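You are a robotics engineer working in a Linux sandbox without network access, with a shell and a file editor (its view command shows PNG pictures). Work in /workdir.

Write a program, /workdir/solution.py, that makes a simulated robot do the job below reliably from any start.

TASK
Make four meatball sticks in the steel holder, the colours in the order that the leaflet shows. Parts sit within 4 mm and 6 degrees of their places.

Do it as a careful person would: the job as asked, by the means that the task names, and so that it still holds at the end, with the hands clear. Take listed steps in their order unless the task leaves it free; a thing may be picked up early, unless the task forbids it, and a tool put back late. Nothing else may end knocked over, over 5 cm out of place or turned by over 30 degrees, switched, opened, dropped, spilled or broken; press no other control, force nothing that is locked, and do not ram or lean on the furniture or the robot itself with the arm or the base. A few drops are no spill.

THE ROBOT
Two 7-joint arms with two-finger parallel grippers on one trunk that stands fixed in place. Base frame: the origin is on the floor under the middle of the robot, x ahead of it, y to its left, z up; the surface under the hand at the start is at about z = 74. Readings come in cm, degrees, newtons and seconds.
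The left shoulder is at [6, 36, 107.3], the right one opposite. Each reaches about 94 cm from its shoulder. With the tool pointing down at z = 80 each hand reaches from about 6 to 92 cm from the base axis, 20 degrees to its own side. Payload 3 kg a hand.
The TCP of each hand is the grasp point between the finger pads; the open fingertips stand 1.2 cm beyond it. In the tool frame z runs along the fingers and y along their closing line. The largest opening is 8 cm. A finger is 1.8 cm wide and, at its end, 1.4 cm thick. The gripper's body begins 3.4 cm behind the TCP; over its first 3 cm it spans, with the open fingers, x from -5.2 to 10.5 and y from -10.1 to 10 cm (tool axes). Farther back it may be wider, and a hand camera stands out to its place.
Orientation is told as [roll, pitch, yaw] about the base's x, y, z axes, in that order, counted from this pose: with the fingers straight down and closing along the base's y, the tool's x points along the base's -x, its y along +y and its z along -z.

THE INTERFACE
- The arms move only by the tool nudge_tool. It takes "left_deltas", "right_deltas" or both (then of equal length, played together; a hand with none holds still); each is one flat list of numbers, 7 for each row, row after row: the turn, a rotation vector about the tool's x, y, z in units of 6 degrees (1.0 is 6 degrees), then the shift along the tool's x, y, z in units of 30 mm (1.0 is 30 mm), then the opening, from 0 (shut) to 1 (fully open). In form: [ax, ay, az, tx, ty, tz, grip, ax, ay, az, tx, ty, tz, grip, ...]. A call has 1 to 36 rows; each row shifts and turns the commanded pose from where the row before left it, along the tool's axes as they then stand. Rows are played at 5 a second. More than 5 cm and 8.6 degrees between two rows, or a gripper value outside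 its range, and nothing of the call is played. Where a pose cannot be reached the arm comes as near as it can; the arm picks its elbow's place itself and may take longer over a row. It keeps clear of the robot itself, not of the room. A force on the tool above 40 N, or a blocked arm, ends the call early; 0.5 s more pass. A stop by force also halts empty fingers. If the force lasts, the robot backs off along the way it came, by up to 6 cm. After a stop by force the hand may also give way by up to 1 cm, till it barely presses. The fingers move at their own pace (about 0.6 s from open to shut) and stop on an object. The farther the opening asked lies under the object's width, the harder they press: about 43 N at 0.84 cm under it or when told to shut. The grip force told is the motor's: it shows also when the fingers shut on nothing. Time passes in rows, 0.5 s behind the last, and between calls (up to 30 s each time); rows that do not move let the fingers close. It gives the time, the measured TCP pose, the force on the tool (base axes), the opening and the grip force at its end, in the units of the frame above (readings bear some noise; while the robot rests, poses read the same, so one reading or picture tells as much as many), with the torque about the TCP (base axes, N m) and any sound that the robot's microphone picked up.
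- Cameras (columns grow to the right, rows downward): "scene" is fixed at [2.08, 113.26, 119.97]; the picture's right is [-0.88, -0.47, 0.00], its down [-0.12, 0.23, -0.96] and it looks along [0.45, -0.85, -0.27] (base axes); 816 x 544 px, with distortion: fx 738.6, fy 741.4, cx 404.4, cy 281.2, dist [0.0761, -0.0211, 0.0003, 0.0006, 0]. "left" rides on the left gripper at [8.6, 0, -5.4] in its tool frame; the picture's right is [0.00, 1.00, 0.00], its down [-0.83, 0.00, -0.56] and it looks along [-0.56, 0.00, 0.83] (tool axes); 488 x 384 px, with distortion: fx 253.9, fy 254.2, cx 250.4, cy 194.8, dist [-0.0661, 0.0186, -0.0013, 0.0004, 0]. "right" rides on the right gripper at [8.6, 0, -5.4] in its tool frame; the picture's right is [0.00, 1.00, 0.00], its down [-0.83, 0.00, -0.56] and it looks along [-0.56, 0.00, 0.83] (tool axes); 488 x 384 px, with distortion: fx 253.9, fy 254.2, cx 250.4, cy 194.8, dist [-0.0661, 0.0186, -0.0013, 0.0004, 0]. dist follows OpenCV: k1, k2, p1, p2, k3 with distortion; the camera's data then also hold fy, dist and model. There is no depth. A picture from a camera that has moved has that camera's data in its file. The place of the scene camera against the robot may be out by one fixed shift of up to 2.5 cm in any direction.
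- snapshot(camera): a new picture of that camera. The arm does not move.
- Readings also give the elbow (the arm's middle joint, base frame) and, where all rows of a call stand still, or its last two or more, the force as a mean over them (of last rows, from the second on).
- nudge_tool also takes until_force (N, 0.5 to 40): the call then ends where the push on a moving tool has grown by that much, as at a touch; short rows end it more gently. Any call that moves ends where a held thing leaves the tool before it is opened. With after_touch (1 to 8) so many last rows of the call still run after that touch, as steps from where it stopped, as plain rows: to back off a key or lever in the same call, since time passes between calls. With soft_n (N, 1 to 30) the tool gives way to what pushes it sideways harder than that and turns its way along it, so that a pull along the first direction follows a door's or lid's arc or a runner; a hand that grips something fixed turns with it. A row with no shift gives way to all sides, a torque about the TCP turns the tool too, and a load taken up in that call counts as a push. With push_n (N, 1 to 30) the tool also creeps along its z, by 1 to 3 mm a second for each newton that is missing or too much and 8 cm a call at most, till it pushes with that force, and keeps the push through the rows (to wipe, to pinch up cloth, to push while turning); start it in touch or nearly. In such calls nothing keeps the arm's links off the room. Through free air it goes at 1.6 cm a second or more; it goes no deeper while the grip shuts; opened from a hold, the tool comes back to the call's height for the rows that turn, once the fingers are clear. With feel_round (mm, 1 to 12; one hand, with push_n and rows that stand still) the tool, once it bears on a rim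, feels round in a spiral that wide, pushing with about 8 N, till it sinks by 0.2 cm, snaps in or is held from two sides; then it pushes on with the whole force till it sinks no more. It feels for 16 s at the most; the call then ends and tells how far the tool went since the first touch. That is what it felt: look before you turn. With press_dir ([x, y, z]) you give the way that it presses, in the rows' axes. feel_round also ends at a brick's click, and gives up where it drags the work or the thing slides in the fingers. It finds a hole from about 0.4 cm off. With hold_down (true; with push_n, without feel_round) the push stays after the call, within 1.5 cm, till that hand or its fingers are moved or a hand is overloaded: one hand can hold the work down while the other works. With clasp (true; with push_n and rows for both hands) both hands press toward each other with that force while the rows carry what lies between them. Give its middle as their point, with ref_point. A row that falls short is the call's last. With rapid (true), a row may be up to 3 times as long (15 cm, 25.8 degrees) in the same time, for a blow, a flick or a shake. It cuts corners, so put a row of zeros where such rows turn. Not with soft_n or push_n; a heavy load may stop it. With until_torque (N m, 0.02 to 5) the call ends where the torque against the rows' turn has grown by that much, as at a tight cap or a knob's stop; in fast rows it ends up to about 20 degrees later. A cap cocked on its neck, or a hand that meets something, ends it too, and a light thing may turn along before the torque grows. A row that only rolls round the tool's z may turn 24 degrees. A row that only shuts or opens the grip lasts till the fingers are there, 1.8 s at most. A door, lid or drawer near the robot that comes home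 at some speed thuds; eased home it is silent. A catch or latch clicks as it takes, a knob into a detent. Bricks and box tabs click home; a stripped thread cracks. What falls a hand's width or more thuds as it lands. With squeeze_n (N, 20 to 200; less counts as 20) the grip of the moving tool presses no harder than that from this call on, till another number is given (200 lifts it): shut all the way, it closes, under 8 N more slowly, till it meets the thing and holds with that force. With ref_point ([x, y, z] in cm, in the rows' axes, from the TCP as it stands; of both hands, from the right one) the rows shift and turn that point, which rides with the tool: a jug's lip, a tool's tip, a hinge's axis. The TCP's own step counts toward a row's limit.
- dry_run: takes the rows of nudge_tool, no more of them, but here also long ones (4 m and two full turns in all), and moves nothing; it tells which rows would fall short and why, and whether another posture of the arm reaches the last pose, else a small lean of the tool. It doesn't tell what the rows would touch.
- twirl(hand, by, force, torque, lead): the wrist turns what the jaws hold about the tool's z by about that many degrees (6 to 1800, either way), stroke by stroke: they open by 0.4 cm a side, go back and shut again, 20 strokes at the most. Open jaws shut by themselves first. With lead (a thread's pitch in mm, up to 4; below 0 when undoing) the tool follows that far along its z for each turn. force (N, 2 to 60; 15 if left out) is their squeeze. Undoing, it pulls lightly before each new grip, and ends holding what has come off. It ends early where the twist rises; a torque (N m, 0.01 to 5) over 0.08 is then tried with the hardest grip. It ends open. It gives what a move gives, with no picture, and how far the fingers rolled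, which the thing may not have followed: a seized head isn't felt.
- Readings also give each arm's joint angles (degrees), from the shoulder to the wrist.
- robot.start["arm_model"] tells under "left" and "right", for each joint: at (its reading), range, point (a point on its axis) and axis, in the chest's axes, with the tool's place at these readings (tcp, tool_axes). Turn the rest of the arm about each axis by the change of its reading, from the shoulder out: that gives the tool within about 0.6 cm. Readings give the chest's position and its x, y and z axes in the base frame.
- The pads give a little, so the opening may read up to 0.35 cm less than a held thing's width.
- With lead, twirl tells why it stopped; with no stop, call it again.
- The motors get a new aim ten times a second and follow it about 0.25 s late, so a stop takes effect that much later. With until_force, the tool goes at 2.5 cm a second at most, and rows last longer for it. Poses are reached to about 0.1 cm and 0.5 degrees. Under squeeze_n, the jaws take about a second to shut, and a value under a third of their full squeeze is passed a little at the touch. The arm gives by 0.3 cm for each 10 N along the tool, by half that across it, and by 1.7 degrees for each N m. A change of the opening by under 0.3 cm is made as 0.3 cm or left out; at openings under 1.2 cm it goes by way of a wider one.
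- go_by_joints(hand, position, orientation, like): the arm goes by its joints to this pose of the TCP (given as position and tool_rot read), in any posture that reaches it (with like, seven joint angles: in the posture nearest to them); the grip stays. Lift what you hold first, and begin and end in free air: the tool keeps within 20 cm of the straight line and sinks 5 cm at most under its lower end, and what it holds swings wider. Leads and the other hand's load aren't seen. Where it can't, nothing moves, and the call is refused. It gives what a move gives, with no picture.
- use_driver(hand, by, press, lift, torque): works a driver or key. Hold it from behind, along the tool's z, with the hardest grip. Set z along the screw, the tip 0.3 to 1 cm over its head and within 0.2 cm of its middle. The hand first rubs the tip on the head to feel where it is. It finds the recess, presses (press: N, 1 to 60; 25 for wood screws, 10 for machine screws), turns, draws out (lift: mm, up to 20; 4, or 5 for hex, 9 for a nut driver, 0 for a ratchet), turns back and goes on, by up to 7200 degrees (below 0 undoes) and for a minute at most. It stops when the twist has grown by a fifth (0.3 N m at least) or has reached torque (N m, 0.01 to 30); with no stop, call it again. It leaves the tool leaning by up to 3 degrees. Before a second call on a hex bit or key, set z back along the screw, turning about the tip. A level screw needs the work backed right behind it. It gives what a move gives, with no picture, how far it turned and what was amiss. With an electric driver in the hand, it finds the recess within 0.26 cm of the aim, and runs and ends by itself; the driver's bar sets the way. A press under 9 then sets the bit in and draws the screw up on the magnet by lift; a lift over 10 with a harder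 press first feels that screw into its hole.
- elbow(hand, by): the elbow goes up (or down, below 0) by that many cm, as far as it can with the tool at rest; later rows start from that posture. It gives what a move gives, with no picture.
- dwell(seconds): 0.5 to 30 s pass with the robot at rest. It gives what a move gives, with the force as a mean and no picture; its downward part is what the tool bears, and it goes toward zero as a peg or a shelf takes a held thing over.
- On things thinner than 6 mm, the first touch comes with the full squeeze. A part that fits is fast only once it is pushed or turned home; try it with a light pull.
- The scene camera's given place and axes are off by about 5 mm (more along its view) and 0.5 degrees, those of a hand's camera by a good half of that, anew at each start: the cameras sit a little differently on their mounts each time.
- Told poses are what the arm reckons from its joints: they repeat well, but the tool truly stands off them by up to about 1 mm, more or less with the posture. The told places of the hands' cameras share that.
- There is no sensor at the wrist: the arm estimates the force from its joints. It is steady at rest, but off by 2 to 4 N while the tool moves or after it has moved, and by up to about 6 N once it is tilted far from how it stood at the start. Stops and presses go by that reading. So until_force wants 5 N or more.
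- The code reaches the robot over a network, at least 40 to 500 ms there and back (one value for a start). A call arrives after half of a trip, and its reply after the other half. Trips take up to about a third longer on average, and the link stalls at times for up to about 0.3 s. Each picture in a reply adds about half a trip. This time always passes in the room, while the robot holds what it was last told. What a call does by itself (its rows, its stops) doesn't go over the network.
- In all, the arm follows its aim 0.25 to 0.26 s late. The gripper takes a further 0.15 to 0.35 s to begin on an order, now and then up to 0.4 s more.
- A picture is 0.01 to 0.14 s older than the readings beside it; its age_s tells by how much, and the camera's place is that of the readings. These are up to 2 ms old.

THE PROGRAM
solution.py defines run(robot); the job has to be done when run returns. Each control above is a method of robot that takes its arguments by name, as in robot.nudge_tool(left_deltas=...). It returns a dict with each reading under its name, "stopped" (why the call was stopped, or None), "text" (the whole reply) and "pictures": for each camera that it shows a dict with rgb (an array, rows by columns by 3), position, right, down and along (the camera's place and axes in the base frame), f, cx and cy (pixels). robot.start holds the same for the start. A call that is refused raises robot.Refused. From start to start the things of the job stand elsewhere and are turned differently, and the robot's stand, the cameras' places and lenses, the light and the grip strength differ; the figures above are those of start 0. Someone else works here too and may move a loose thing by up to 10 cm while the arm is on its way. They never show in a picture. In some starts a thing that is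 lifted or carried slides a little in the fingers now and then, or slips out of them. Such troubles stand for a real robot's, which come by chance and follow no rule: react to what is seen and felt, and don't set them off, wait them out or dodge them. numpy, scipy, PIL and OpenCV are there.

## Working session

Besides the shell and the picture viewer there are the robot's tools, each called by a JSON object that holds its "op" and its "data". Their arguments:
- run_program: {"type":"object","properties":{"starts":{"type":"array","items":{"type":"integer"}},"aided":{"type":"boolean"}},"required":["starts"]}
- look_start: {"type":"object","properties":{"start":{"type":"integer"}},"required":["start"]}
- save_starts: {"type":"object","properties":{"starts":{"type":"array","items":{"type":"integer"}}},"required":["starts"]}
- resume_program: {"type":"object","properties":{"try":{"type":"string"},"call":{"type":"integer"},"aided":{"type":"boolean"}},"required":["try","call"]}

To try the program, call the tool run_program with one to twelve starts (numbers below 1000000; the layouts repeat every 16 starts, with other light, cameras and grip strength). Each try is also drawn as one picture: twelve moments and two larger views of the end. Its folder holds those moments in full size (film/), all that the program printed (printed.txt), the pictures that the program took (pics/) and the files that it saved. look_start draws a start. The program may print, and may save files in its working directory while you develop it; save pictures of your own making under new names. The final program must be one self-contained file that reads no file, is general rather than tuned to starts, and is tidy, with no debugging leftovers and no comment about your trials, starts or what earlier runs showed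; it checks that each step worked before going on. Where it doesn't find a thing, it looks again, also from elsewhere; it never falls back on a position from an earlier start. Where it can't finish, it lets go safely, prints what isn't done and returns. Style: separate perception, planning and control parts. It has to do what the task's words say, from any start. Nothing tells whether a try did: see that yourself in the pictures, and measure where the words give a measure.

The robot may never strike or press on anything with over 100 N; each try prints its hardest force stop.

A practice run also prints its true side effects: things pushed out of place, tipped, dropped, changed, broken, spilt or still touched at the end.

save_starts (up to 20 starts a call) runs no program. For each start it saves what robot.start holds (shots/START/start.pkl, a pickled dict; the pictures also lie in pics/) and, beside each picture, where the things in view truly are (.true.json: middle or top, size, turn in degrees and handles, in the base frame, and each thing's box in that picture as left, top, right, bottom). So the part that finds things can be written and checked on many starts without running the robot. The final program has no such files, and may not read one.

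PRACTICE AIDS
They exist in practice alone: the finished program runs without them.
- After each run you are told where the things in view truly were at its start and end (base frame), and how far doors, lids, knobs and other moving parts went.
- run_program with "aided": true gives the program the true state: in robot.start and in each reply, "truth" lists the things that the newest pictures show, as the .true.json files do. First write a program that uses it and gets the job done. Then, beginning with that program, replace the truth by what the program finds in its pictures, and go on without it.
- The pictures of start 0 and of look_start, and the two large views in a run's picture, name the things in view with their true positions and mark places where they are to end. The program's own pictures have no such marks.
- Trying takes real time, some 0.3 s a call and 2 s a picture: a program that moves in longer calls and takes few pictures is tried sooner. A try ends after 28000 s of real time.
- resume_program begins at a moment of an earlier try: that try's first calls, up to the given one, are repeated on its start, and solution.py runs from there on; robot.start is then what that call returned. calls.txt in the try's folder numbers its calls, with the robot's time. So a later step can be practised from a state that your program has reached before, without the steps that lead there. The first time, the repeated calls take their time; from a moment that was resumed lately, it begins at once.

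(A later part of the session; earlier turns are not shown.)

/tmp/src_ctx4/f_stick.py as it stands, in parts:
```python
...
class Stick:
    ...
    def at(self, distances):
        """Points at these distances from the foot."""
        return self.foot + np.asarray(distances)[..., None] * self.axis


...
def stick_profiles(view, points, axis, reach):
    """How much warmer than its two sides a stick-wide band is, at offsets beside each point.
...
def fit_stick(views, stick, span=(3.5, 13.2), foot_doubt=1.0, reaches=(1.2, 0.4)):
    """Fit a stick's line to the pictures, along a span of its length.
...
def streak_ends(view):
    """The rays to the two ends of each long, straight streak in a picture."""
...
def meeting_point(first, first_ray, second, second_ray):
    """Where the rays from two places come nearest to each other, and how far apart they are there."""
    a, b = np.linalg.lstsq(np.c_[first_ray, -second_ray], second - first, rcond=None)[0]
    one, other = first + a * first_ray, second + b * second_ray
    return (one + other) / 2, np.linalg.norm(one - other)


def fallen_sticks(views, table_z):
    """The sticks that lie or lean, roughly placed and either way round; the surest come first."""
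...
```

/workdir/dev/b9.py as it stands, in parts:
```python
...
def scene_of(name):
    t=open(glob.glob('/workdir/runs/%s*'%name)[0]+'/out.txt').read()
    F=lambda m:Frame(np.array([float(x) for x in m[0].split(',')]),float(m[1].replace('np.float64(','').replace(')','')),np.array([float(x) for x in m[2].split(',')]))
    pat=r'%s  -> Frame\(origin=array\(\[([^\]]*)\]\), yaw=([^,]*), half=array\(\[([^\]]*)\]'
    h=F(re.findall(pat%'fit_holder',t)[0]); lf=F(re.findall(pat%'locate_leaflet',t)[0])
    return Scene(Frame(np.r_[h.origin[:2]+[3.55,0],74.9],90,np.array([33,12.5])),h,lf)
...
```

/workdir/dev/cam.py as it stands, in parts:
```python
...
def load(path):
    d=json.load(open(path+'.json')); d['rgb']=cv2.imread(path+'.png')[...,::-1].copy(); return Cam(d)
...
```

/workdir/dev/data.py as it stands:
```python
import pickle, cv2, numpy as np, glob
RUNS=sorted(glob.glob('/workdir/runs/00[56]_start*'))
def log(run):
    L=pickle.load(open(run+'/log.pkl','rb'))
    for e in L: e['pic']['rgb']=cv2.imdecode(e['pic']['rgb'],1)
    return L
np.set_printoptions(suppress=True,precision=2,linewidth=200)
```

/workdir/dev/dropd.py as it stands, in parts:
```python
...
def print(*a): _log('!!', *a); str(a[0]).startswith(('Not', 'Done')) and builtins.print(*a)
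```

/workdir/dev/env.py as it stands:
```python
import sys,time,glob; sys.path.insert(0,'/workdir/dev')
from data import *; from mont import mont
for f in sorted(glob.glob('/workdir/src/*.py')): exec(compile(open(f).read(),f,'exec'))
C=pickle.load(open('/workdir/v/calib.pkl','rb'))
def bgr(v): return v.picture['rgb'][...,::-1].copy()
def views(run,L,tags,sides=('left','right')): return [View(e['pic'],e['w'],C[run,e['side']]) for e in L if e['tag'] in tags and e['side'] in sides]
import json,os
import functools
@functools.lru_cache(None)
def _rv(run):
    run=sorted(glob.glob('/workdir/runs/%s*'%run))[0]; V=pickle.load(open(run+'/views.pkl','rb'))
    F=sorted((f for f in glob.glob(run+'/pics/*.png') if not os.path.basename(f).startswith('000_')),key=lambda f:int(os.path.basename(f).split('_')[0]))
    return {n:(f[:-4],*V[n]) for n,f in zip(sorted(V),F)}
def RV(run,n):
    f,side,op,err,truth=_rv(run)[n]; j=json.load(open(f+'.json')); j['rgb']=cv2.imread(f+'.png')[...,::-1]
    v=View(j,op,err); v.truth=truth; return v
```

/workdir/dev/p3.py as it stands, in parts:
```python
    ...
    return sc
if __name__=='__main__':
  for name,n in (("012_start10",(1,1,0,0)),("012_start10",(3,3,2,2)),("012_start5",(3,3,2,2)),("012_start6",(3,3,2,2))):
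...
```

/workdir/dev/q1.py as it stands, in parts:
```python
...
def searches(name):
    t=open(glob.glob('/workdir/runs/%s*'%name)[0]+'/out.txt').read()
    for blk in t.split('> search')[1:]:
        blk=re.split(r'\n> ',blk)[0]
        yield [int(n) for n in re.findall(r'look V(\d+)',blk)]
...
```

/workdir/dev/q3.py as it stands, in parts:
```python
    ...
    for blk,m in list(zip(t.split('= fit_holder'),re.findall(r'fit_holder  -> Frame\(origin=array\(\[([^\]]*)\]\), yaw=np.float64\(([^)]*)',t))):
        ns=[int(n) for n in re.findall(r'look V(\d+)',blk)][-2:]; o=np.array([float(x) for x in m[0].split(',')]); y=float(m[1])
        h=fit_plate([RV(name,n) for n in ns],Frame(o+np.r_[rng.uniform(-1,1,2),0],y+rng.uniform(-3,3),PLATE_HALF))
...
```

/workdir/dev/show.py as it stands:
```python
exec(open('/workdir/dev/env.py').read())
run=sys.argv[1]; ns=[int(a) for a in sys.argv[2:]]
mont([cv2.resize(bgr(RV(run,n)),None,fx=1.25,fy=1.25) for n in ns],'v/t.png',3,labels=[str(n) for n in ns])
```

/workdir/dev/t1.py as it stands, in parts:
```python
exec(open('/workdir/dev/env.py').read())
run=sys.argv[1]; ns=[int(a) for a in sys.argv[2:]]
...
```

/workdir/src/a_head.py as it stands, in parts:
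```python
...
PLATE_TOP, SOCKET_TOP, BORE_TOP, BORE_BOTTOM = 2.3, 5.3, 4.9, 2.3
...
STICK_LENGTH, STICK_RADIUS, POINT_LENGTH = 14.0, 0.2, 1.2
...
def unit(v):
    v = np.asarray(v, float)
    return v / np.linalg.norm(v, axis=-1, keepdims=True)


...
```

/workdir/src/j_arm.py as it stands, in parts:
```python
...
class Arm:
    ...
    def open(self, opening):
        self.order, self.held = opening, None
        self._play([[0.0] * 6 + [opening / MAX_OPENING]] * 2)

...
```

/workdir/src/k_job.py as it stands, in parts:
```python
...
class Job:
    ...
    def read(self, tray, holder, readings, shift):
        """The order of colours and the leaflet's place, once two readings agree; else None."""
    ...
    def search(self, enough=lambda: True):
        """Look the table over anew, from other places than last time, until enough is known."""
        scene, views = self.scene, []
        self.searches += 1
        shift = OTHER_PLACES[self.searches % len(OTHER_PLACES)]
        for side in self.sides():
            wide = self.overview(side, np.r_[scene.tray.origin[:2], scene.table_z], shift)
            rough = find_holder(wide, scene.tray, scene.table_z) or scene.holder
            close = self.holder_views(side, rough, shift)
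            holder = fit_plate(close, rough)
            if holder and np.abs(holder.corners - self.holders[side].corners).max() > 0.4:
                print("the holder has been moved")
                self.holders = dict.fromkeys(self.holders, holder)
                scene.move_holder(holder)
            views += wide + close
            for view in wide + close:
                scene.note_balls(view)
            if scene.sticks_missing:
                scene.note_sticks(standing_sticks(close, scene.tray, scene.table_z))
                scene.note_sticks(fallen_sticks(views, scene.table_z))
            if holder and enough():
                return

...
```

View /workdir/v/t.png

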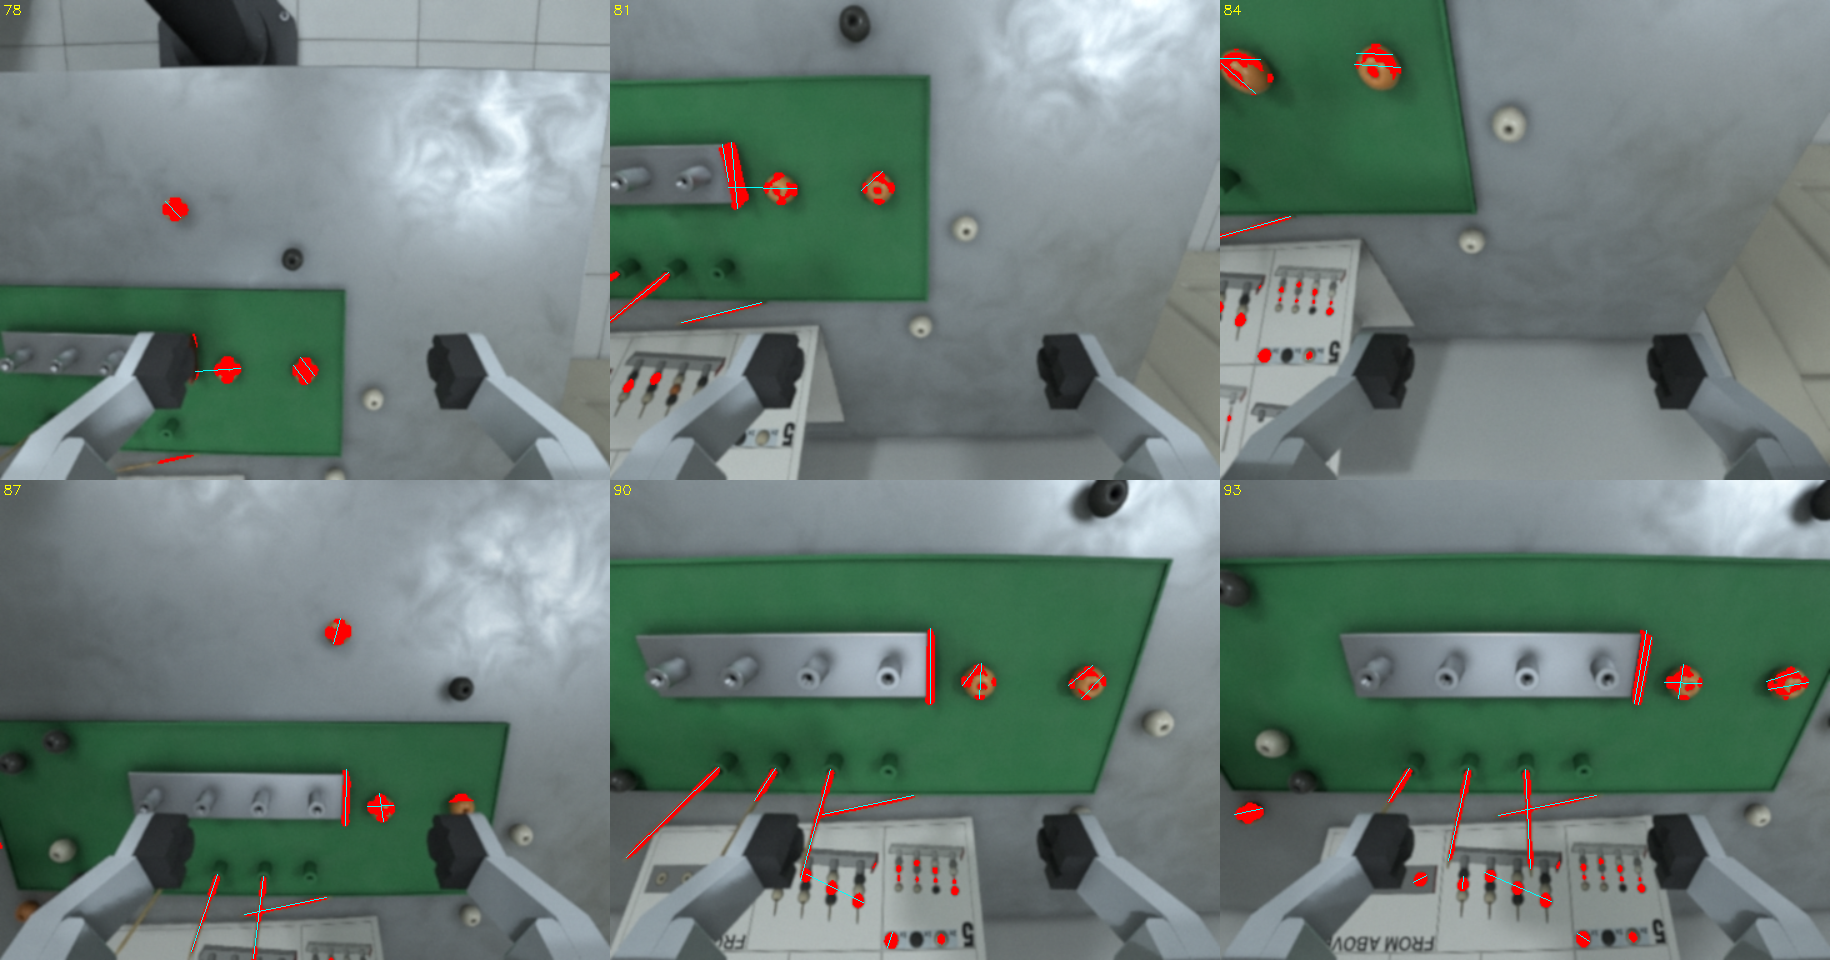

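```bash
cd /workdir && cat > dev/t2.py <<'E'
exec(open('/workdir/dev/env.py').read())
run=sys.argv[1]; views=[RV(run,int(a)) for a in sys.argv[2:]]; table_z=74
print([t for t in views[-1].truth if 'stick' in t['name']])
for (one, ends), (other, other_ends) in itertools.combinations([(v, streak_ends(v)) for v in views], 2):
    for rays, other_rays, way in itertools.product(ends, other_ends, (1, -1)):
        (foot, miss), (tip, tip_miss) = (meeting_point(one.origin, a, other.origin, b) for a, b in zip(rays, other_rays[::way]))
        fault = max(miss, tip_miss, abs(np.linalg.norm(tip - foot) - STICK_LENGTH) / 2)
        if fault < 1.5 and -2 < min(foot[2], tip[2]) - table_z < SOCKET_TOP + 1:
            stick = Stick(foot, foot + STICK_LENGTH * unit(tip - foot))
            st, shown = fit_stick(views, stick, span=(0.8, 13.2))
            print(views.index(one),views.index(other),foot.round(1),tip.round(1),round(fault,2),shown.round(2),[np.median(stick_profiles(v,st.at(np.linspace(1,13,20)),st.axis,.4)[0].max(1)).round(2) for v in views])
E
python dev/t2.py 017_start0 78 81 84 87 90 93
```

```text
[{'name': 'bamboo stick', 'centre': [84.4, 5.5, 74.2], 'size': [0.4, 0.4, 14.0], 'yaw': -164.0, 'tilt': 90, 'foot_top_z': [73.9, 74.5]}, {'name': 'bamboo stick', 'centre': [76.9, 3.3, 81.9], 'size': [0.4, 0.4, 14.0], 'yaw': -90.0, 'tilt': 3, 'foot_top_z': [74.9, 88.9]}, {'name': 'bamboo stick', 'centre': [76.5, -2.7, 81.9], 'size': [0.4, 0.4, 14.0], 'yaw': -90.0, 'tilt': 3, 'foot_top_z': [74.9, 88.9]}, {'name': 'bamboo stick', 'centre': [76.4, -9.2, 81.9], 'size': [0.4, 0.4, 14.0], 'yaw': -90.0, 'tilt': 3, 'foot_top_z': [74.9, 88.9]}]
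1 3 [82.7 11.3 74. ] [85.9 -0.5 74.1] 0.85 [0.   0.   0.5  0.03 0.22 0.12] [np.float32(0.0), np.float32(0.14), np.float32(0.18), np.float32(0.15), np.float32(0.16), np.float32(0.17)]
1 4 [82.6 11.5 74.2] [85.5 -0.1 74.5] 1.04 [0.   0.   0.5  0.   0.25 0.12] [np.float32(0.0), np.float32(0.14), np.float32(0.18), np.float32(0.15), np.float32(0.17), np.float32(0.16)]
1 5 [82.6 11.4 74.1] [86.  -0.6 74.1] 0.77 [0.   0.   0.5  0.03 0.22 0.12] [np.float32(0.0), np.float32(0.14), np.float32(0.18), np.float32(0.14), np.float32(0.17), np.float32(0.16)]
2 3 [82.8 11.3 73.9] [86.7 -0.8 73.1] 0.64 [0.   0.   0.47 0.06 0.22 0.12] [np.float32(0.0), np.float32(0.14), np.float32(0.18), np.float32(0.15), np.float32(0.17), np.float32(0.16)]
2 4 [82.7 11.4 74. ] [86.6 -0.6 73.2] 0.67 [0.   0.   0.47 0.06 0.25 0.09] [np.float32(0.0), np.float32(0.14), np.float32(0.18), np.float32(0.15), np.float32(0.17), np.float32(0.17)]
2 5 [82.7 11.4 74. ] [86.7 -0.7 73.2] 0.59 [0.   0.   0.5  0.03 0.25 0.09] [np.float32(0.0), np.float32(0.14), np.float32(0.18), np.float32(0.15), np.float32(0.17), np.float32(0.16)]
3 4 [83.8 11.4 72.9] [87.6 -1.  72.5] 0.54 [0.   0.   0.47 0.03 0.19 0.12] [np.float32(0.0), np.float32(0.14), np.float32(0.18), np.float32(0.15), np.float32(0.17), np.float32(0.16)]
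3 4 [63.5 15.3 85.6] [65.9 17.7 74.9] 1.37 [0.   0.   0.03 0.06 0.   0.09] [np.float32(0.0), np.float32(0.0), np.float32(0.0), np.float32(0.08), np.float32(0.09), np.float32(0.0)]
3 4 [76.2  3.1 77.4] [76.   4.  89.5] 1.15 [0.   0.53 0.   0.34 0.47 0.72] [np.float32(0.0), np.float32(0.23), np.float32(0.0), np.float32(0.16), np.float32(0.16), np.float32(0.26)]
3 4 [62.6 16.4 84.4] [69.2 16.8 72.2] 0.92 [0.   0.09 0.   0.12 0.19 0.06] [np.float32(0.0), np.float32(0.0), np.float32(0.0), np.float32(0.02), np.float32(0.01), np.float32(0.0)]
3 5 [82.1 11.3 74.7] [86.4 -0.7 73.7] 0.64 [0.   0.   0.53 0.06 0.22 0.12] [np.float32(0.0), np.float32(0.14), np.float32(0.18), np.float32(0.15), np.float32(0.17), np.float32(0.16)]
3 5 [76.4 -3.  77. ] [75.8 -2.3 88.3] 1.33 [0.   0.   0.   0.5  0.31 0.81] [np.float32(0.0), np.float32(0.0), np.float32(0.0), np.float32(0.17), np.float32(0.0), np.float32(0.26)]
3 5 [76.6  3.  76.9] [76.8  3.5 88.2] 1.33 [0.   0.56 0.   0.38 0.5  0.78] [np.float32(0.0), np.float32(0.24), np.float32(0.0), np.float32(0.16), np.float32(0.22), np.float32(0.26)]
4 5 [76.4  3.  77.1] [77.4  3.5 88.6] 1.24 [0.   0.56 0.   0.38 0.5  0.75] [np.float32(0.0), np.float32(0.24), np.float32(0.0), np.float32(0.16), np.float32(0.18), np.float32(0.26)]
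4 5 [82.8 11.4 74. ] [87.1 -0.8 73. ] 0.5 [0.   0.   0.5  0.06 0.22 0.12] [np.float32(0.0), np.float32(0.14), np.float32(0.18), np.float32(0.15), np.float32(0.17), np.float32(0.17)]
```

```bash
cd /workdir && sed -n 575,600p runs/017_start5/out.txt | cut -c1-330; echo ...; grep -n "!!\|DROP\|stopped\|plan_fallen_stick" runs/017_start5/out.txt | cut -c1-300 | awk -F: '$1>634' | head -50; python dev/show.py 017_start5 477 480 492 495 507 510
```

```text
> seat_stick (2) t=509
  > examine_fallen (S[83.27  9.94 74.91]>[87.32 -3.45 75.59], 2) t=509
    = plan_fallen_looks  -> (right, ([ 85.01  -2.72  86.62   0.   -40.    60.  ], [ 77.35  -5.04  86.62   0.   -40.    60.  ]))
      #474 l 19  [41.69, 44.9, 104.07] [-0.5, 0.1, 0.1] w 2.59 [3.0, -0.2, 0.1] 
      #476 r 21  [84.92, -2.73, 86.47] [0.1, -39.8, 59.9] w 7.99 [2.2, 1.2, -2.5] 
      look V477 [85.02 -2.69 86.48] []
      #479 r 3  [77.28, -4.96, 86.6] [-0.2, -40.3, 60.4] w 7.99 [1.8, 1.1, -2.3] 
      look V480 [77.34 -4.94 86.72] []
    = measure_fallen ((V477, V480), S[83.27  9.94 74.91]>[87.32 -3.45 75.59]) -> (S[82.91  9.79 75.17]>[87.26 -3.51 75.66], False)
    = plan_fallen_stick  -> Plan(74 S[82.91  9.79 75.17]>[87.26 -3.51 75.66] left pick [ 83.98   7.22  76.8    0.   -20.   -41.87] place None)
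  = examine_fallen  -> Plan(74 S[82.91  9.79 75.17]>[87.26 -3.51 75.66] left pick [ 83.98   7.22  76.8    0.   -20.   -41.87] place None)
  = plan_standing_stick  -> None
  > take_fallen (Plan(74 S[82.91  9.79 75.17]>[87.26 -3.51 75.66] left pick [ 83.98   7.22  76.8    0.   -20.   -41.87] place None)) t=520
      #482 r 19  [42.04, -44.97, 104.22] [-0.2, 0.0, -0.2] w 7.99 [-0.4, 0.9, -0.8] 
      #484 l 23  [84.08, 7.41, 83.54] [-0.1, -19.7, -41.4] w 3.17 [3.4, -1.2, 0.7] 
      #485 l 2  [83.97, 7.22, 78.22] [0.2, -20.1, -42.4] w 3.17 [1.5, -1.8, 0.0] 
    > grasp ([ 83.98   7.22  75.8    0.   -20.   -41.87], 0.40) t=534
        #486 l 9 F [84.53, 6.84, 77.87] [0.5, -21.1, -42.1] w 3.17 [1.4, 3.0, -1.8] stopped in row 9 (left hand): the arm was blocked (hand on something outside); the commanded pose is now the m
        #487 l 1  [83.89, 7.21, 79.98] [-0.1, -19.9, -42.4] w 3.17 [0.8, -1.4, -2.5] 
!! the fingers did not get hold of a part
> let_go () t=538
> seat_stick (2) t=538
  > examine_fallen (S[82.91  9.79 75.17]>[87.26 -3.51 75.66], 2) t=538
    = plan_fallen_looks  -> (right, ([ 84.77  -2.74  86.78   0.   -40.    60.  ], [ 77.17  -5.23  86.78   0.   -40.    60.  ]))
      #489 l 25  [41.9, 44.93, 104.01] [0.2, -0.2, -0.1] w 3.17 [2.1, 1.5, 0.4] 
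      #491 r 21  [84.63, -2.62, 86.79] [0.1, -40.1, 59.9] w 7.99 [1.2, 0.5, -2.5] 
...
636:!! the fingers did not get hold of a part
647:    = plan_fallen_stick  -> Plan(149 S[83.15 10.02 74.95]>[87.53 -3.27 75.41] left pick [  83.85    8.88   76.8     0.     20.   -206.77] place None)
655:        #531 l 9 F [83.71, 8.94, 76.33] [0.0, 19.9, 153.3] w 4.0 [0.9, 1.2, 1.5] stopped in row 9 (left hand): the force on the tool changed by as much as was asked; the commanded pose now li
659:!! the fingers did not get hold of a part
670:    = plan_fallen_stick  -> Plan(66 S[83.16  9.8  75.74]>[90.72 -1.97 75.2 ] left pick [  84.13    8.87   76.89    0.     20.   -192.31] place None)
684:!! the fingers did not get hold of a part
695:    = plan_fallen_stick  -> Plan(81 S[83.19  9.82 75.69]>[90.62 -2.04 75.26] left pick [ 84.89   7.69  76.8    0.   -20.   -12.93] place None)
705:        #569 l 10 F [84.94, 7.42, 79.8] [-0.3, -20.9, -13.2] w 4.0 [1.0, -1.9, -0.5] stopped in row 5 (left hand): the arm was blocked (hand on something outside); the commanded pose is now the m
707:!! the fingers did not get hold of a part
718:    = plan_fallen_stick  -> Plan(92 S[83.3   9.95 75.61]>[90.74 -1.9  75.14] left pick [  86.22    5.47   76.85    0.     30.   -207.86] place None)
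724:      #583 l 2  [86.3, 5.41, 81.11] [-0.1, 30.4, 152.3] w 3.2 [0.9, 0.5, -1.5] stopped in row 2 (left hand): the arm was blocked (forearm on something outside); the commanded pose is now th
725:!! the left hand did not get through
736:    = plan_fallen_stick  -> Plan(82 S[83.32  9.9  75.62]>[90.71 -1.98 75.17] left pick [  86.23    5.41   76.85    0.     30.   -208.12] place None)
746:        #599 l 9 F [86.24, 5.43, 76.42] [0.2, 30.2, 152.1] w 3.2 [2.3, 1.1, -1.2] stopped in row 9 (left hand): the force on the tool changed by as much as was asked; the commanded pose now li
747:        #600 l 1  [86.4, 5.37, 77.2] [0.4, 30.8, 152.4] w 0.0 [1.4, -1.3, 0.4] stopped in row 1 (left hand): the held thing left the tool; the commanded pose is now the measured one
750:!! the fingers did not get hold of a part
761:    = plan_fallen_stick  -> Plan(166 S[85.29 10.71 75.79]>[91.21 -1.88 74.28] left pick [  86.47    8.49   76.85    0.     30.   -199.78] place None)
769:        #616 l 9 F [86.52, 8.54, 76.4] [0.3, 29.9, 160.7] w 4.0 [1.8, 1.0, 0.6] stopped in row 9 (left hand): the force on the tool changed by as much as was asked; the commanded pose now li
773:!! the fingers did not get hold of a part
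778:    = plan_fallen_stick  -> Plan(172 S[85.29 10.71 75.79]>[91.21 -1.88 74.28] left pick [ 86.45   8.45  76.88   0.   -30.   -34.78] place None)
785:      #624 l 1  [86.75, 8.52, 78.98] [0.2, -30.5, -34.9] w 3.2 [1.6, 1.1, 0.8] stopped in row 1 (left hand): the arm was blocked (forearm on something outside); the commanded pose is now th
786:!! the left hand did not get through
791:    = plan_fallen_stick  -> Plan(172 S[85.29 10.71 75.79]>[91.21 -1.88 74.28] left pick [ 86.45   8.45  76.88   0.   -30.   -34.78] place None)
798:      #629 l 1  [86.78, 8.61, 78.9] [0.1, -30.5, -34.7] w 3.2 [2.0, 0.8, -1.8] stopped in row 1 (left hand): the arm was blocked (forearm on something outside); the commanded pose is now th
799:!! the left hand did not get through
804:    = plan_fallen_stick  -> Plan(172 S[85.29 10.71 75.79]>[91.21 -1.88 74.28] left pick [ 86.45   8.45  76.88   0.   -30.   -34.78] place None)
809:      #632 l 2  [86.43, 8.32, 80.06] [-0.1, -30.1, -34.6] w 3.2 [0.6, -0.2, -0.2] stopped in row 2 (left hand): the arm was blocked (forearm on something outside); the commanded pose is now th
810:!! the left hand did not get through
815:    = plan_fallen_stick  -> Plan(172 S[85.29 10.71 75.79]>[91.21 -1.88 74.28] left pick [ 86.45   8.45  76.88   0.   -30.   -34.78] place None)
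822:      #637 l 1  [86.75, 8.49, 78.98] [0.2, -30.4, -34.7] w 3.2 [0.5, -0.4, 0.4] stopped in row 1 (left hand): the arm was blocked (forearm on something outside); the commanded pose is now th
823:!! the left hand did not get through
828:    = plan_fallen_stick  -> Plan(172 S[85.29 10.71 75.79]>[91.21 -1.88 74.28] left pick [ 86.45   8.45  76.88   0.   -30.   -34.78] place None)
837:        #643 l 5 F [86.35, 8.48, 76.44] [0.0, -29.4, -34.6] w 3.2 [1.4, -0.8, 0.3] stopped in row 5 (left hand): the force on the tool passed its limit at 40 N (the readings are from after the 
838:        #644 l 1  [86.46, 8.48, 77.12] [0.3, -30.0, -34.7] w 0.0 [1.3, 0.0, -0.8] stopped in row 1 (left hand): the held thing left the tool; the commanded pose is now the measured one
841:!! the fingers did not get hold of a part
846:    = plan_fallen_stick  -> Plan(191 S[85.29 10.71 75.79]>[91.21 -1.88 74.28] left pick [  86.47    8.49   76.85    0.     30.   -199.78] place None)
853:        #650 l 9 F [86.52, 8.41, 77.06] [-0.1, 30.2, 160.1] w 4.0 [2.6, 0.0, 2.1] stopped in row 8 (left hand): the force on the tool changed by as much as was asked; the commanded pose now li
855:!! the fingers did not get hold of a part
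860:    = plan_fallen_stick  -> Plan(197 S[85.29 10.71 75.79]>[91.21 -1.88 74.28] left pick [ 86.45   8.45  76.88   0.   -30.   -34.78] place None)
869:        #657 l 5 F [86.05, 8.63, 77.07] [-0.3, -29.5, -34.6] w 3.2 [3.7, 0.0, 0.2] stopped in row 3 (left hand): the force on the tool changed by as much as was asked; the commanded pose now li
871:!! the fingers did not get hold of a part
875:!! Not done: socket 3 lacks: stick, prawn ball, black meatball, fish ball; socket 4 lacks: stick, black meatball, prawn ball, fish ball
```

View /workdir/v/t.png

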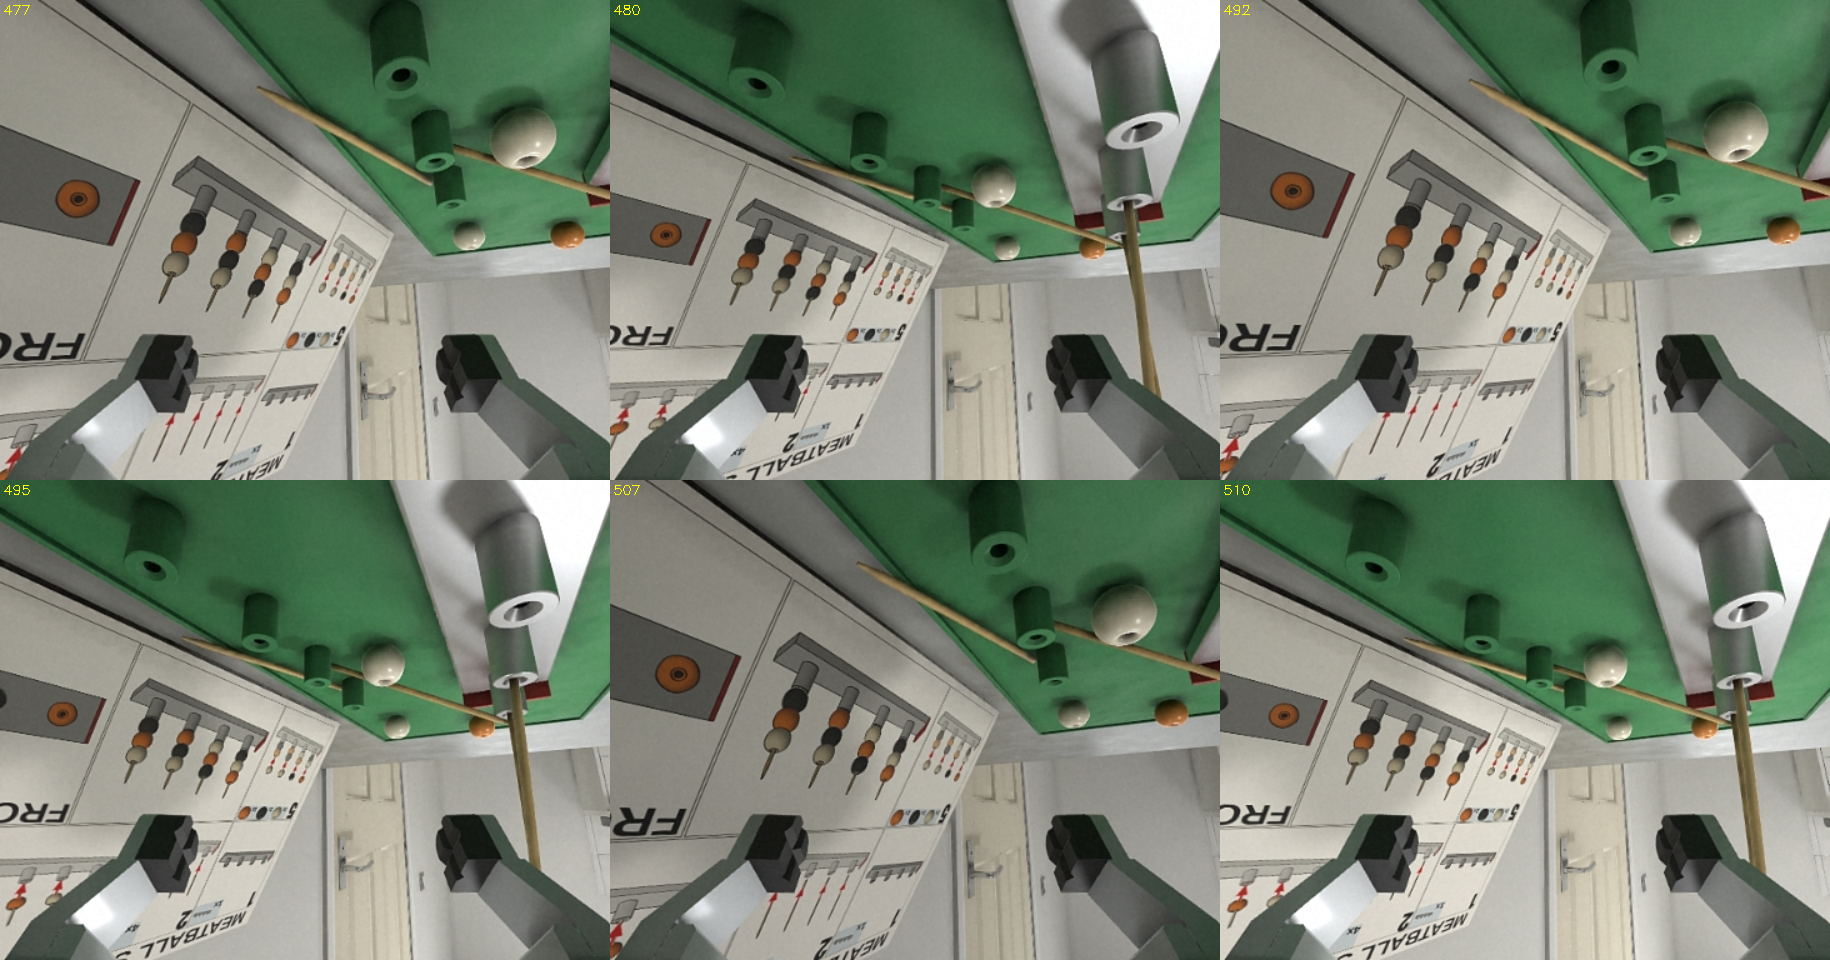

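```bash
cd /workdir; cp -r src /tmp/src_ctx5; cat dev/b9.py | head -30; cat dev/p3.py | head -20; cat > dev/u1.py <<'E'
exec(open('/workdir/dev/env.py').read())
import re
def blocks(name):
    t=open(glob.glob('/workdir/runs/%s*'%name)[0]+'/out.txt').read()
    for blk in t.split('> search')[1:]:
        ns=[]
        for line in blk.split('\n'):
            if re.match(r'\s*> ',line): break
            m=re.search(r'look V(\d+)',line)
            if m: ns.append(int(m.group(1)))
            if 'fallen_sticks' in line: yield list(ns)
def truths(views):
    T=[]
    for v in views:
        for t in v.truth or []:
            if 'stick' in t['name'] and all(np.linalg.norm(np.subtract(t['centre'],u['centre']))>.5 for u in T): T.append(t)
    return T
if __name__=='__main__':
    cases=[]
    for r in sorted(glob.glob('/workdir/runs/01[0-7]_*')):
        name=os.path.basename(r)
        if not os.path.exists(r+'/views.pkl'): continue
        seen={}
        for ns in blocks(name):
            if len(ns)<4: continue
            try: T=truths([RV(name,n) for n in ns[-3:]])
            except Exception as e: print(name,e); continue
            key=tuple(sorted(tuple(np.round(t['centre'])) for t in T if 12<t['tilt']<168))
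            seen[key]=seen.get(key,0)+1
            if seen[key]<=4: cases.append((name,ns))
        print(name,seen)
    pickle.dump(cases,open('/workdir/v/fallen_cases.pkl','wb')); print(len(cases))
E
python dev/u1.py 2>&1 | sed 's/np.float64//g' | cut -c1-400
```

```text
# spot_balls on recorded runs: false positives / misses, with the plate allowed
exec(open('/workdir/dev/env.py').read())
import re
np.set_printoptions(suppress=True,precision=2,linewidth=200)
def scene_of(name):
    t=open(glob.glob('/workdir/runs/%s*'%name)[0]+'/out.txt').read()
    F=lambda m:Frame(np.array([float(x) for x in m[0].split(',')]),float(m[1].replace('np.float64(','').replace(')','')),np.array([float(x) for x in m[2].split(',')]))
    pat=r'%s  -> Frame\(origin=array\(\[([^\]]*)\]\), yaw=([^,]*), half=array\(\[([^\]]*)\]'
    h=F(re.findall(pat%'fit_holder',t)[0]); lf=F(re.findall(pat%'locate_leaflet',t)[0])
    return Scene(Frame(np.r_[h.origin[:2]+[3.55,0],74.9],90,np.array([33,12.5])),h,lf)
if __name__=='__main__':
  for name in sys.argv[1:]:
    sc=scene_of(name); fp=tp=pl=0
    for n in _rv(name):
        v=RV(name,n)
        if not v.truth or v.opening<2.9: continue
        T=[t for t in v.truth if 'ball' in t['name']]
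        sc.stacks=[[0]*max([0]+[1+round((t['centre'][2]-80.5)/2.45) for t in T if 79<t['centre'][2]<87 and np.linalg.norm((t['centre']-socket_place(sc.holder,k,0))[:2])<1]) for k in range(4)]
        sc.balls=[]
        for b in sc.note_balls(v):
            d=min([np.linalg.norm(b.centre-t['centre']) for t in T],default=99)
            on=sc.holder.outside(b.centre)<0
            if d>1.5: fp+=1; (on or b.distance<30) and print(name,n,'FP',b.colour,b.centre,round(b.trust,2),round(b.distance),'PLATE'*int(on),round(d,1))
            else: tp+=1; pl+=on
    print(name,'tp',tp,'on plate',pl,'fp',fp,flush=True)
exec(open('/workdir/dev/b9.py').read().rsplit('if __name__',1)[0])
def full(name,n):
    sc=scene_of(name); sc.stacks=[[0]*k for k in n]
    for k in range(4):
        b=socket_place(sc.holder,k,BORE_BOTTOM); sc.seated[k]=Stick(b,b+14*UP)
    sc.stands=[np.array([sc.holder.origin[0]+11.05,sc.holder.origin[1]+y,74.9]) for y in (-9,-3,3,9)]
    return sc
if __name__=='__main__':
  for name,n in (("012_start10",(1,1,0,0)),("012_start10",(3,3,2,2)),("012_start5",(3,3,2,2)),("012_start6",(3,3,2,2))):
    sc=full(name,n); o=sc.holder.origin; print(n,o)
    for dx in (-6,-4.5,-2.5,-1.5,0,1.5,2.5,4.5,6,8):
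        row=[]
        for dy in (0,1.5,3.25,6.5,9.75,12.2):
            p=o+[dx,dy,0]; p[2]=sc.ground(p)+1.2
            if min(np.linalg.norm((p-socket_place(sc.holder,k,0))[:2]) for k in range(4))<2.35: row.append('   -   '.ljust(20)); continue
            b=Ball(p,FISH); sc.balls=[b]
            r=[(c,pose,s) for s in SHOULDER for c,pose in ranked_poses(sc,s,p,BALL_GRIP,YAWS,(0,-10,-20,10,20,30,40,50,60,70),BALL_OPENING,[b])]
            r=min(r,key=lambda e:e[0],default=None)
            row.append(('none' if r is None else '%3.0f %s p%d y%d'%(r[0],r[2][0],r[1][4],r[1][5])).ljust(20))
        print('%5.1f'%dx,*row)
010_start3 {(((73.0), (16.0), (75.0)),): 1}
010_start7 {(((71.0), (-4.0), (75.0)), ((72.0), (6.0), (75.0))): 1, (((61.0), (-5.0), (76.0)), ((71.0), (-4.0), (75.0))): 1, (((61.0), (-17.0), (76.0)), ((71.0), (-4.0), (75.0))): 1}
011_start11 {(((70.0), (-12.0), (76.0)),): 1, (((75.0), (-13.0), (77.0)),): 1, (((67.0), (-17.0), (76.0)),): 1, (((70.0), (-22.0), (76.0)),): 1}
011_start12 {(((75.0), (-2.0), (76.0)),): 1, (((64.0), (-4.0), (76.0)),): 1, (((62.0), (-11.0), (76.0)),): 1, (((65.0), (-21.0), (76.0)),): 1}
011_start2 {(((82.0), (21.0), (75.0)),): 1, (((83.0), (10.0), (75.0)),): 1, (((76.0), (5.0), (76.0)),): 1, (((69.0), (-2.0), (76.0)),): 1}
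011_start3 {(((74.0), (13.0), (77.0)),): 1, (((75.0), (10.0), (75.0)),): 1, (((66.0), (3.0), (76.0)),): 1, (((60.0), (-7.0), (76.0)),): 1}
012_start10 {}
012_start4 {}
012_start5 {}
012_start6 {}
012_start8 {(): 2}
012_start9 {}
013_start13 {}
013_start7 {}
014_start11 {(): 118}
014_start12 {}
015_start11 {(((74.0), (-19.0), (76.0)),): 1, (((79.0), (-22.0), (83.0)),): 1}
015_start3 {(((67.0), (2.0), (77.0)),): 2}
016_start10 {}
016_start5 {(((81.0), (7.0), (77.0)),): 1}
017_start0 {(((84.0), (6.0), (74.0)),): 4, (((84.0), (0.0), (74.0)), ((84.0), (6.0), (74.0))): 34, (((69.0), (-2.0), (76.0)), ((84.0), (0.0), (74.0)), ((84.0), (6.0), (74.0))): 1, (((73.0), (-8.0), (76.0)), ((84.0), (0.0), (74.0)), ((84.0), (6.0), (74.0))): 1, (((45.0), (-2.0), (74.0)), ((84.0), (0.0), (74.0)), ((84.0), (6.0), (74.0))): 1}
017_start2 {(((86.0), (22.0), (75.0)),): 1, (((86.0), (22.0), (75.0)), ((89.0), (12.0), (74.0))): 1, (((75.0), (4.0), (77.0)), ((89.0), (12.0), (74.0))): 1, (((77.0), (-1.0), (76.0)), ((89.0), (12.0), (74.0))): 1}
017_start5 {(((85.0), (3.0), (75.0)),): 1, (((76.0), (7.0), (78.0)), ((85.0), (3.0), (75.0))): 3, (((76.0), (2.0), (77.0)), ((76.0), (7.0), (78.0)), ((85.0), (3.0), (75.0))): 1, (((75.0), (-14.0), (75.0)), ((76.0), (7.0), (78.0)), ((85.0), (3.0), (75.0))): 1}
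017_start9 {(((75.0), (-5.0), (77.0)),): 2, (((80.0), (-17.0), (75.0)),): 4, (((69.0), (-22.0), (76.0)), ((80.0), (-17.0), (75.0))): 1}
59
```

```bash
cd /workdir && cat > dev/u2.py <<'E'
exec(open('/workdir/dev/u1.py').read().rsplit('if __name__',1)[0])
np.set_printoptions(suppress=True,precision=1,linewidth=200)
cases=pickle.load(open('/workdir/v/fallen_cases.pkl','rb'))
part=int(sys.argv[1]); tot=dict(n=0,hit=0,fp=0,fpfirst=0)
for name,ns in cases[part::2]:
    views=[RV(name,n) for n in ns]; T=[t for t in truths(views) if 12<t['tilt']<168]
    t0=time.time(); S=fallen_sticks(views,74); dt=time.time()-t0
    K=[]
    for s in S:
        if all(np.linalg.norm((s.at(7)-k.at(7))[:2])>2.5 for k in K): K.append(s)
    d=[min([np.linalg.norm(s.at(7)-t['centre']) for s in K],default=99) for t in T]
    fp=[i for i,s in enumerate(K) if min([np.linalg.norm(s.at(7)-t['centre']) for t in T],default=99)>2.2]
    tot['n']+=len(T); tot['hit']+=sum(x<2.2 for x in d); tot['fp']+=len(fp); tot['fpfirst']+=sum(i<len(T) for i in fp)
    print(name,ns[0],len(ns),[(t['centre'],round(float(x),1)) for t,x in zip(T,d)],'FP',[(i,K[i].foot,K[i].tip) for i in fp],'%.1fs'%dt,flush=True)
print(tot)
E
(python dev/u2.py 0 > /tmp/o0.txt 2>&1 & python dev/u2.py 1 > /tmp/o1.txt 2>&1; wait); cat /tmp/o0.txt /tmp/o1.txt | sed 's/array//g' | sort | cut -c1-230
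```

```text
010_start3 74 6 [([72.9, 16.4, 75.3], 0.5)] FP [] 0.2s
010_start7 167 6 [([70.8, -3.6, 75.3], 0.1), ([61.2, -5.4, 76.5], 0.1)] FP [] 0.3s
010_start7 238 6 [([70.8, -3.6, 75.3], 1.0), ([61.1, -17.1, 76.5], 0.2)] FP [] 0.2s
010_start7 98 6 [([71.5, 5.8, 75.3], 0.1), ([70.8, -3.6, 75.3], 0.3)] FP [] 0.2s
011_start11 147 6 [([75.1, -12.7, 77.2], 0.2)] FP [] 0.2s
011_start11 248 6 [([67.0, -17.1, 76.5], 0.3)] FP [] 0.1s
011_start11 326 6 [([69.5, -22.4, 76.3], 0.3)] FP [] 0.1s
011_start11 76 6 [([69.7, -11.5, 76.3], 0.3)] FP [] 0.1s
011_start12 157 6 [([64.0, -3.6, 76.4], 0.4)] FP [(1, ([ 91.9, -18.3,  75.2]), ([ 80.8, -16.6,  83.4]))] 0.2s
011_start12 247 6 [([62.2, -11.2, 76.5], 0.2)] FP [] 0.1s
011_start12 312 6 [([64.9, -21.1, 76.3], 0.6)] FP [] 0.1s
011_start12 74 6 [([75.4, -2.3, 76.4], 1.0)] FP [] 0.2s
011_start2 157 6 [([82.6, 9.6, 75.3], 0.3)] FP [] 0.3s
011_start2 241 6 [([75.8, 4.7, 76.2], 0.2)] FP [] 0.2s
011_start2 328 6 [([69.3, -2.3, 76.5], 0.2)] FP [] 0.1s
011_start2 74 6 [([82.5, 20.6, 75.3], 0.5)] FP [] 0.2s
011_start3 158 6 [([74.9, 9.6, 75.3], 0.2)] FP [] 0.2s
011_start3 253 6 [([65.6, 3.4, 76.2], 1.0)] FP [] 0.1s
011_start3 338 6 [([60.3, -6.6, 76.5], 0.3)] FP [] 0.1s
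011_start3 75 6 [([74.4, 13.0, 76.7], 0.9)] FP [] 0.1s
012_start8 51 12 [] FP [] 0.4s
012_start8 51 6 [] FP [] 0.1s
014_start11 1244 12 [] FP [] 0.3s
014_start11 1244 6 [] FP [] 0.1s
014_start11 1282 12 [] FP [] 0.6s
014_start11 1282 6 [] FP [] 0.2s
015_start11 130 6 [([73.5, -19.3, 75.9], 0.5)] FP [] 0.1s
015_start11 231 6 [([78.6, -22.5, 83.1], 0.9)] FP [] 0.1s
015_start3 137 12 [([67.4, 2.0, 77.2], 0.4)] FP [] 0.4s
015_start3 137 6 [([67.4, 2.0, 77.2], 99.0)] FP [] 0.1s
016_start5 70 6 [([80.6, 6.6, 76.9], 0.2)] FP [] 0.2s
017_start0 115 6 [([84.4, 5.5, 74.2], 17.6)] FP [(0, ([ 95.8, -11.2,  75.3]), ([85.7, -8.5, 84.7]))] 0.2s
017_start0 141 12 [([84.4, 5.5, 74.2], 99.0)] FP [] 0.3s
017_start0 141 6 [([84.4, 5.5, 74.2], 99.0)] FP [] 0.1s
017_start0 202 6 [([84.4, 5.5, 74.2], 99.0), ([84.3, 0.5, 74.4], 99.0)] FP [] 0.1s
017_start0 239 12 [([84.4, 5.5, 74.2], 99.0), ([84.3, 0.5, 74.4], 99.0)] FP [] 0.5s
017_start0 239 6 [([84.4, 5.5, 74.2], 99.0), ([84.3, 0.5, 74.4], 99.0)] FP [] 0.1s
017_start0 300 6 [([84.4, 5.5, 74.2], 17.1), ([84.3, 0.5, 74.4], 15.5), ([69.2, -1.6, 76.4], 0.3)] FP [] 0.1s
017_start0 411 6 [([84.4, 5.5, 74.2], 18.0), ([84.3, 0.5, 74.4], 14.3), ([72.8, -8.4, 75.9], 0.7)] FP [] 0.2s
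017_start0 490 6 [([84.4, 5.5, 74.2], 99.0), ([84.3, 0.5, 74.4], 99.0), ([44.8, -1.9, 74.2], 99.0)] FP [] 0.1s
017_start0 555 6 [([84.4, 5.5, 74.2], 99.0), ([84.3, 0.5, 74.4], 99.0)] FP [] 0.1s
017_start0 78 6 [([84.4, 5.5, 74.2], 99.0)] FP [] 0.2s
017_start2 144 6 [([85.5, 22.4, 75.3], 0.4), ([89.4, 12.1, 74.2], 0.8)] FP [] 0.3s
017_start2 269 6 [([89.4, 12.1, 74.2], 0.8), ([74.7, 4.3, 77.0], 0.1)] FP [] 0.2s
017_start2 395 6 [([89.4, 12.1, 74.2], 1.1), ([77.0, -1.0, 75.9], 0.1)] FP [] 0.1s
017_start2 78 6 [([85.5, 22.4, 75.3], 0.2)] FP [] 0.3s
017_start5 145 6 [([85.1, 3.1, 75.3], 0.2), ([76.4, 7.2, 77.5], 10.0)] FP [] 0.3s
017_start5 182 12 [([85.1, 3.1, 75.3], 0.5), ([76.4, 7.2, 77.5], 10.3)] FP [] 0.7s
017_start5 182 6 [([85.1, 3.1, 75.3], 99.0), ([76.4, 7.2, 77.5], 99.0)] FP [] 0.2s
017_start5 254 6 [([85.1, 3.1, 75.3], 0.8), ([76.4, 7.2, 77.5], 5.6), ([75.8, 1.7, 77.0], 0.5)] FP [] 0.1s
017_start5 378 6 [([85.1, 3.1, 75.3], 1.2), ([76.4, 7.2, 77.5], 10.8), ([74.8, -14.3, 75.1], 0.0)] FP [] 0.3s
017_start5 79 6 [([85.1, 3.1, 75.3], 1.0)] FP [] 0.1s
017_start9 114 6 [([75.4, -5.4, 77.3], 0.3)] FP [] 0.3s
017_start9 201 6 [([80.2, -17.0, 75.3], 99.0)] FP [] 0.2s
017_start9 238 12 [([80.2, -17.0, 75.3], 0.4)] FP [] 0.4s
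017_start9 238 6 [([80.2, -17.0, 75.3], 99.0)] FP [] 0.1s
017_start9 307 6 [([80.2, -17.0, 75.3], 0.2), ([69.1, -21.7, 76.4], 0.2)] FP [] 0.2s
017_start9 432 6 [([80.2, -17.0, 75.3], 0.2)] FP [(1, ([ 78.6, -13.6,  75.2]), ([ 84.1, -26.4,  76. ]))] 0.1s
017_start9 77 6 [([75.4, -5.4, 77.3], 99.0)] FP [] 0.1s
{'n': 37, 'hit': np.int64(22), 'fp': 2, 'fpfirst': 1}
{'n': 40, 'hit': np.int64(26), 'fp': 1, 'fpfirst': 0}
```

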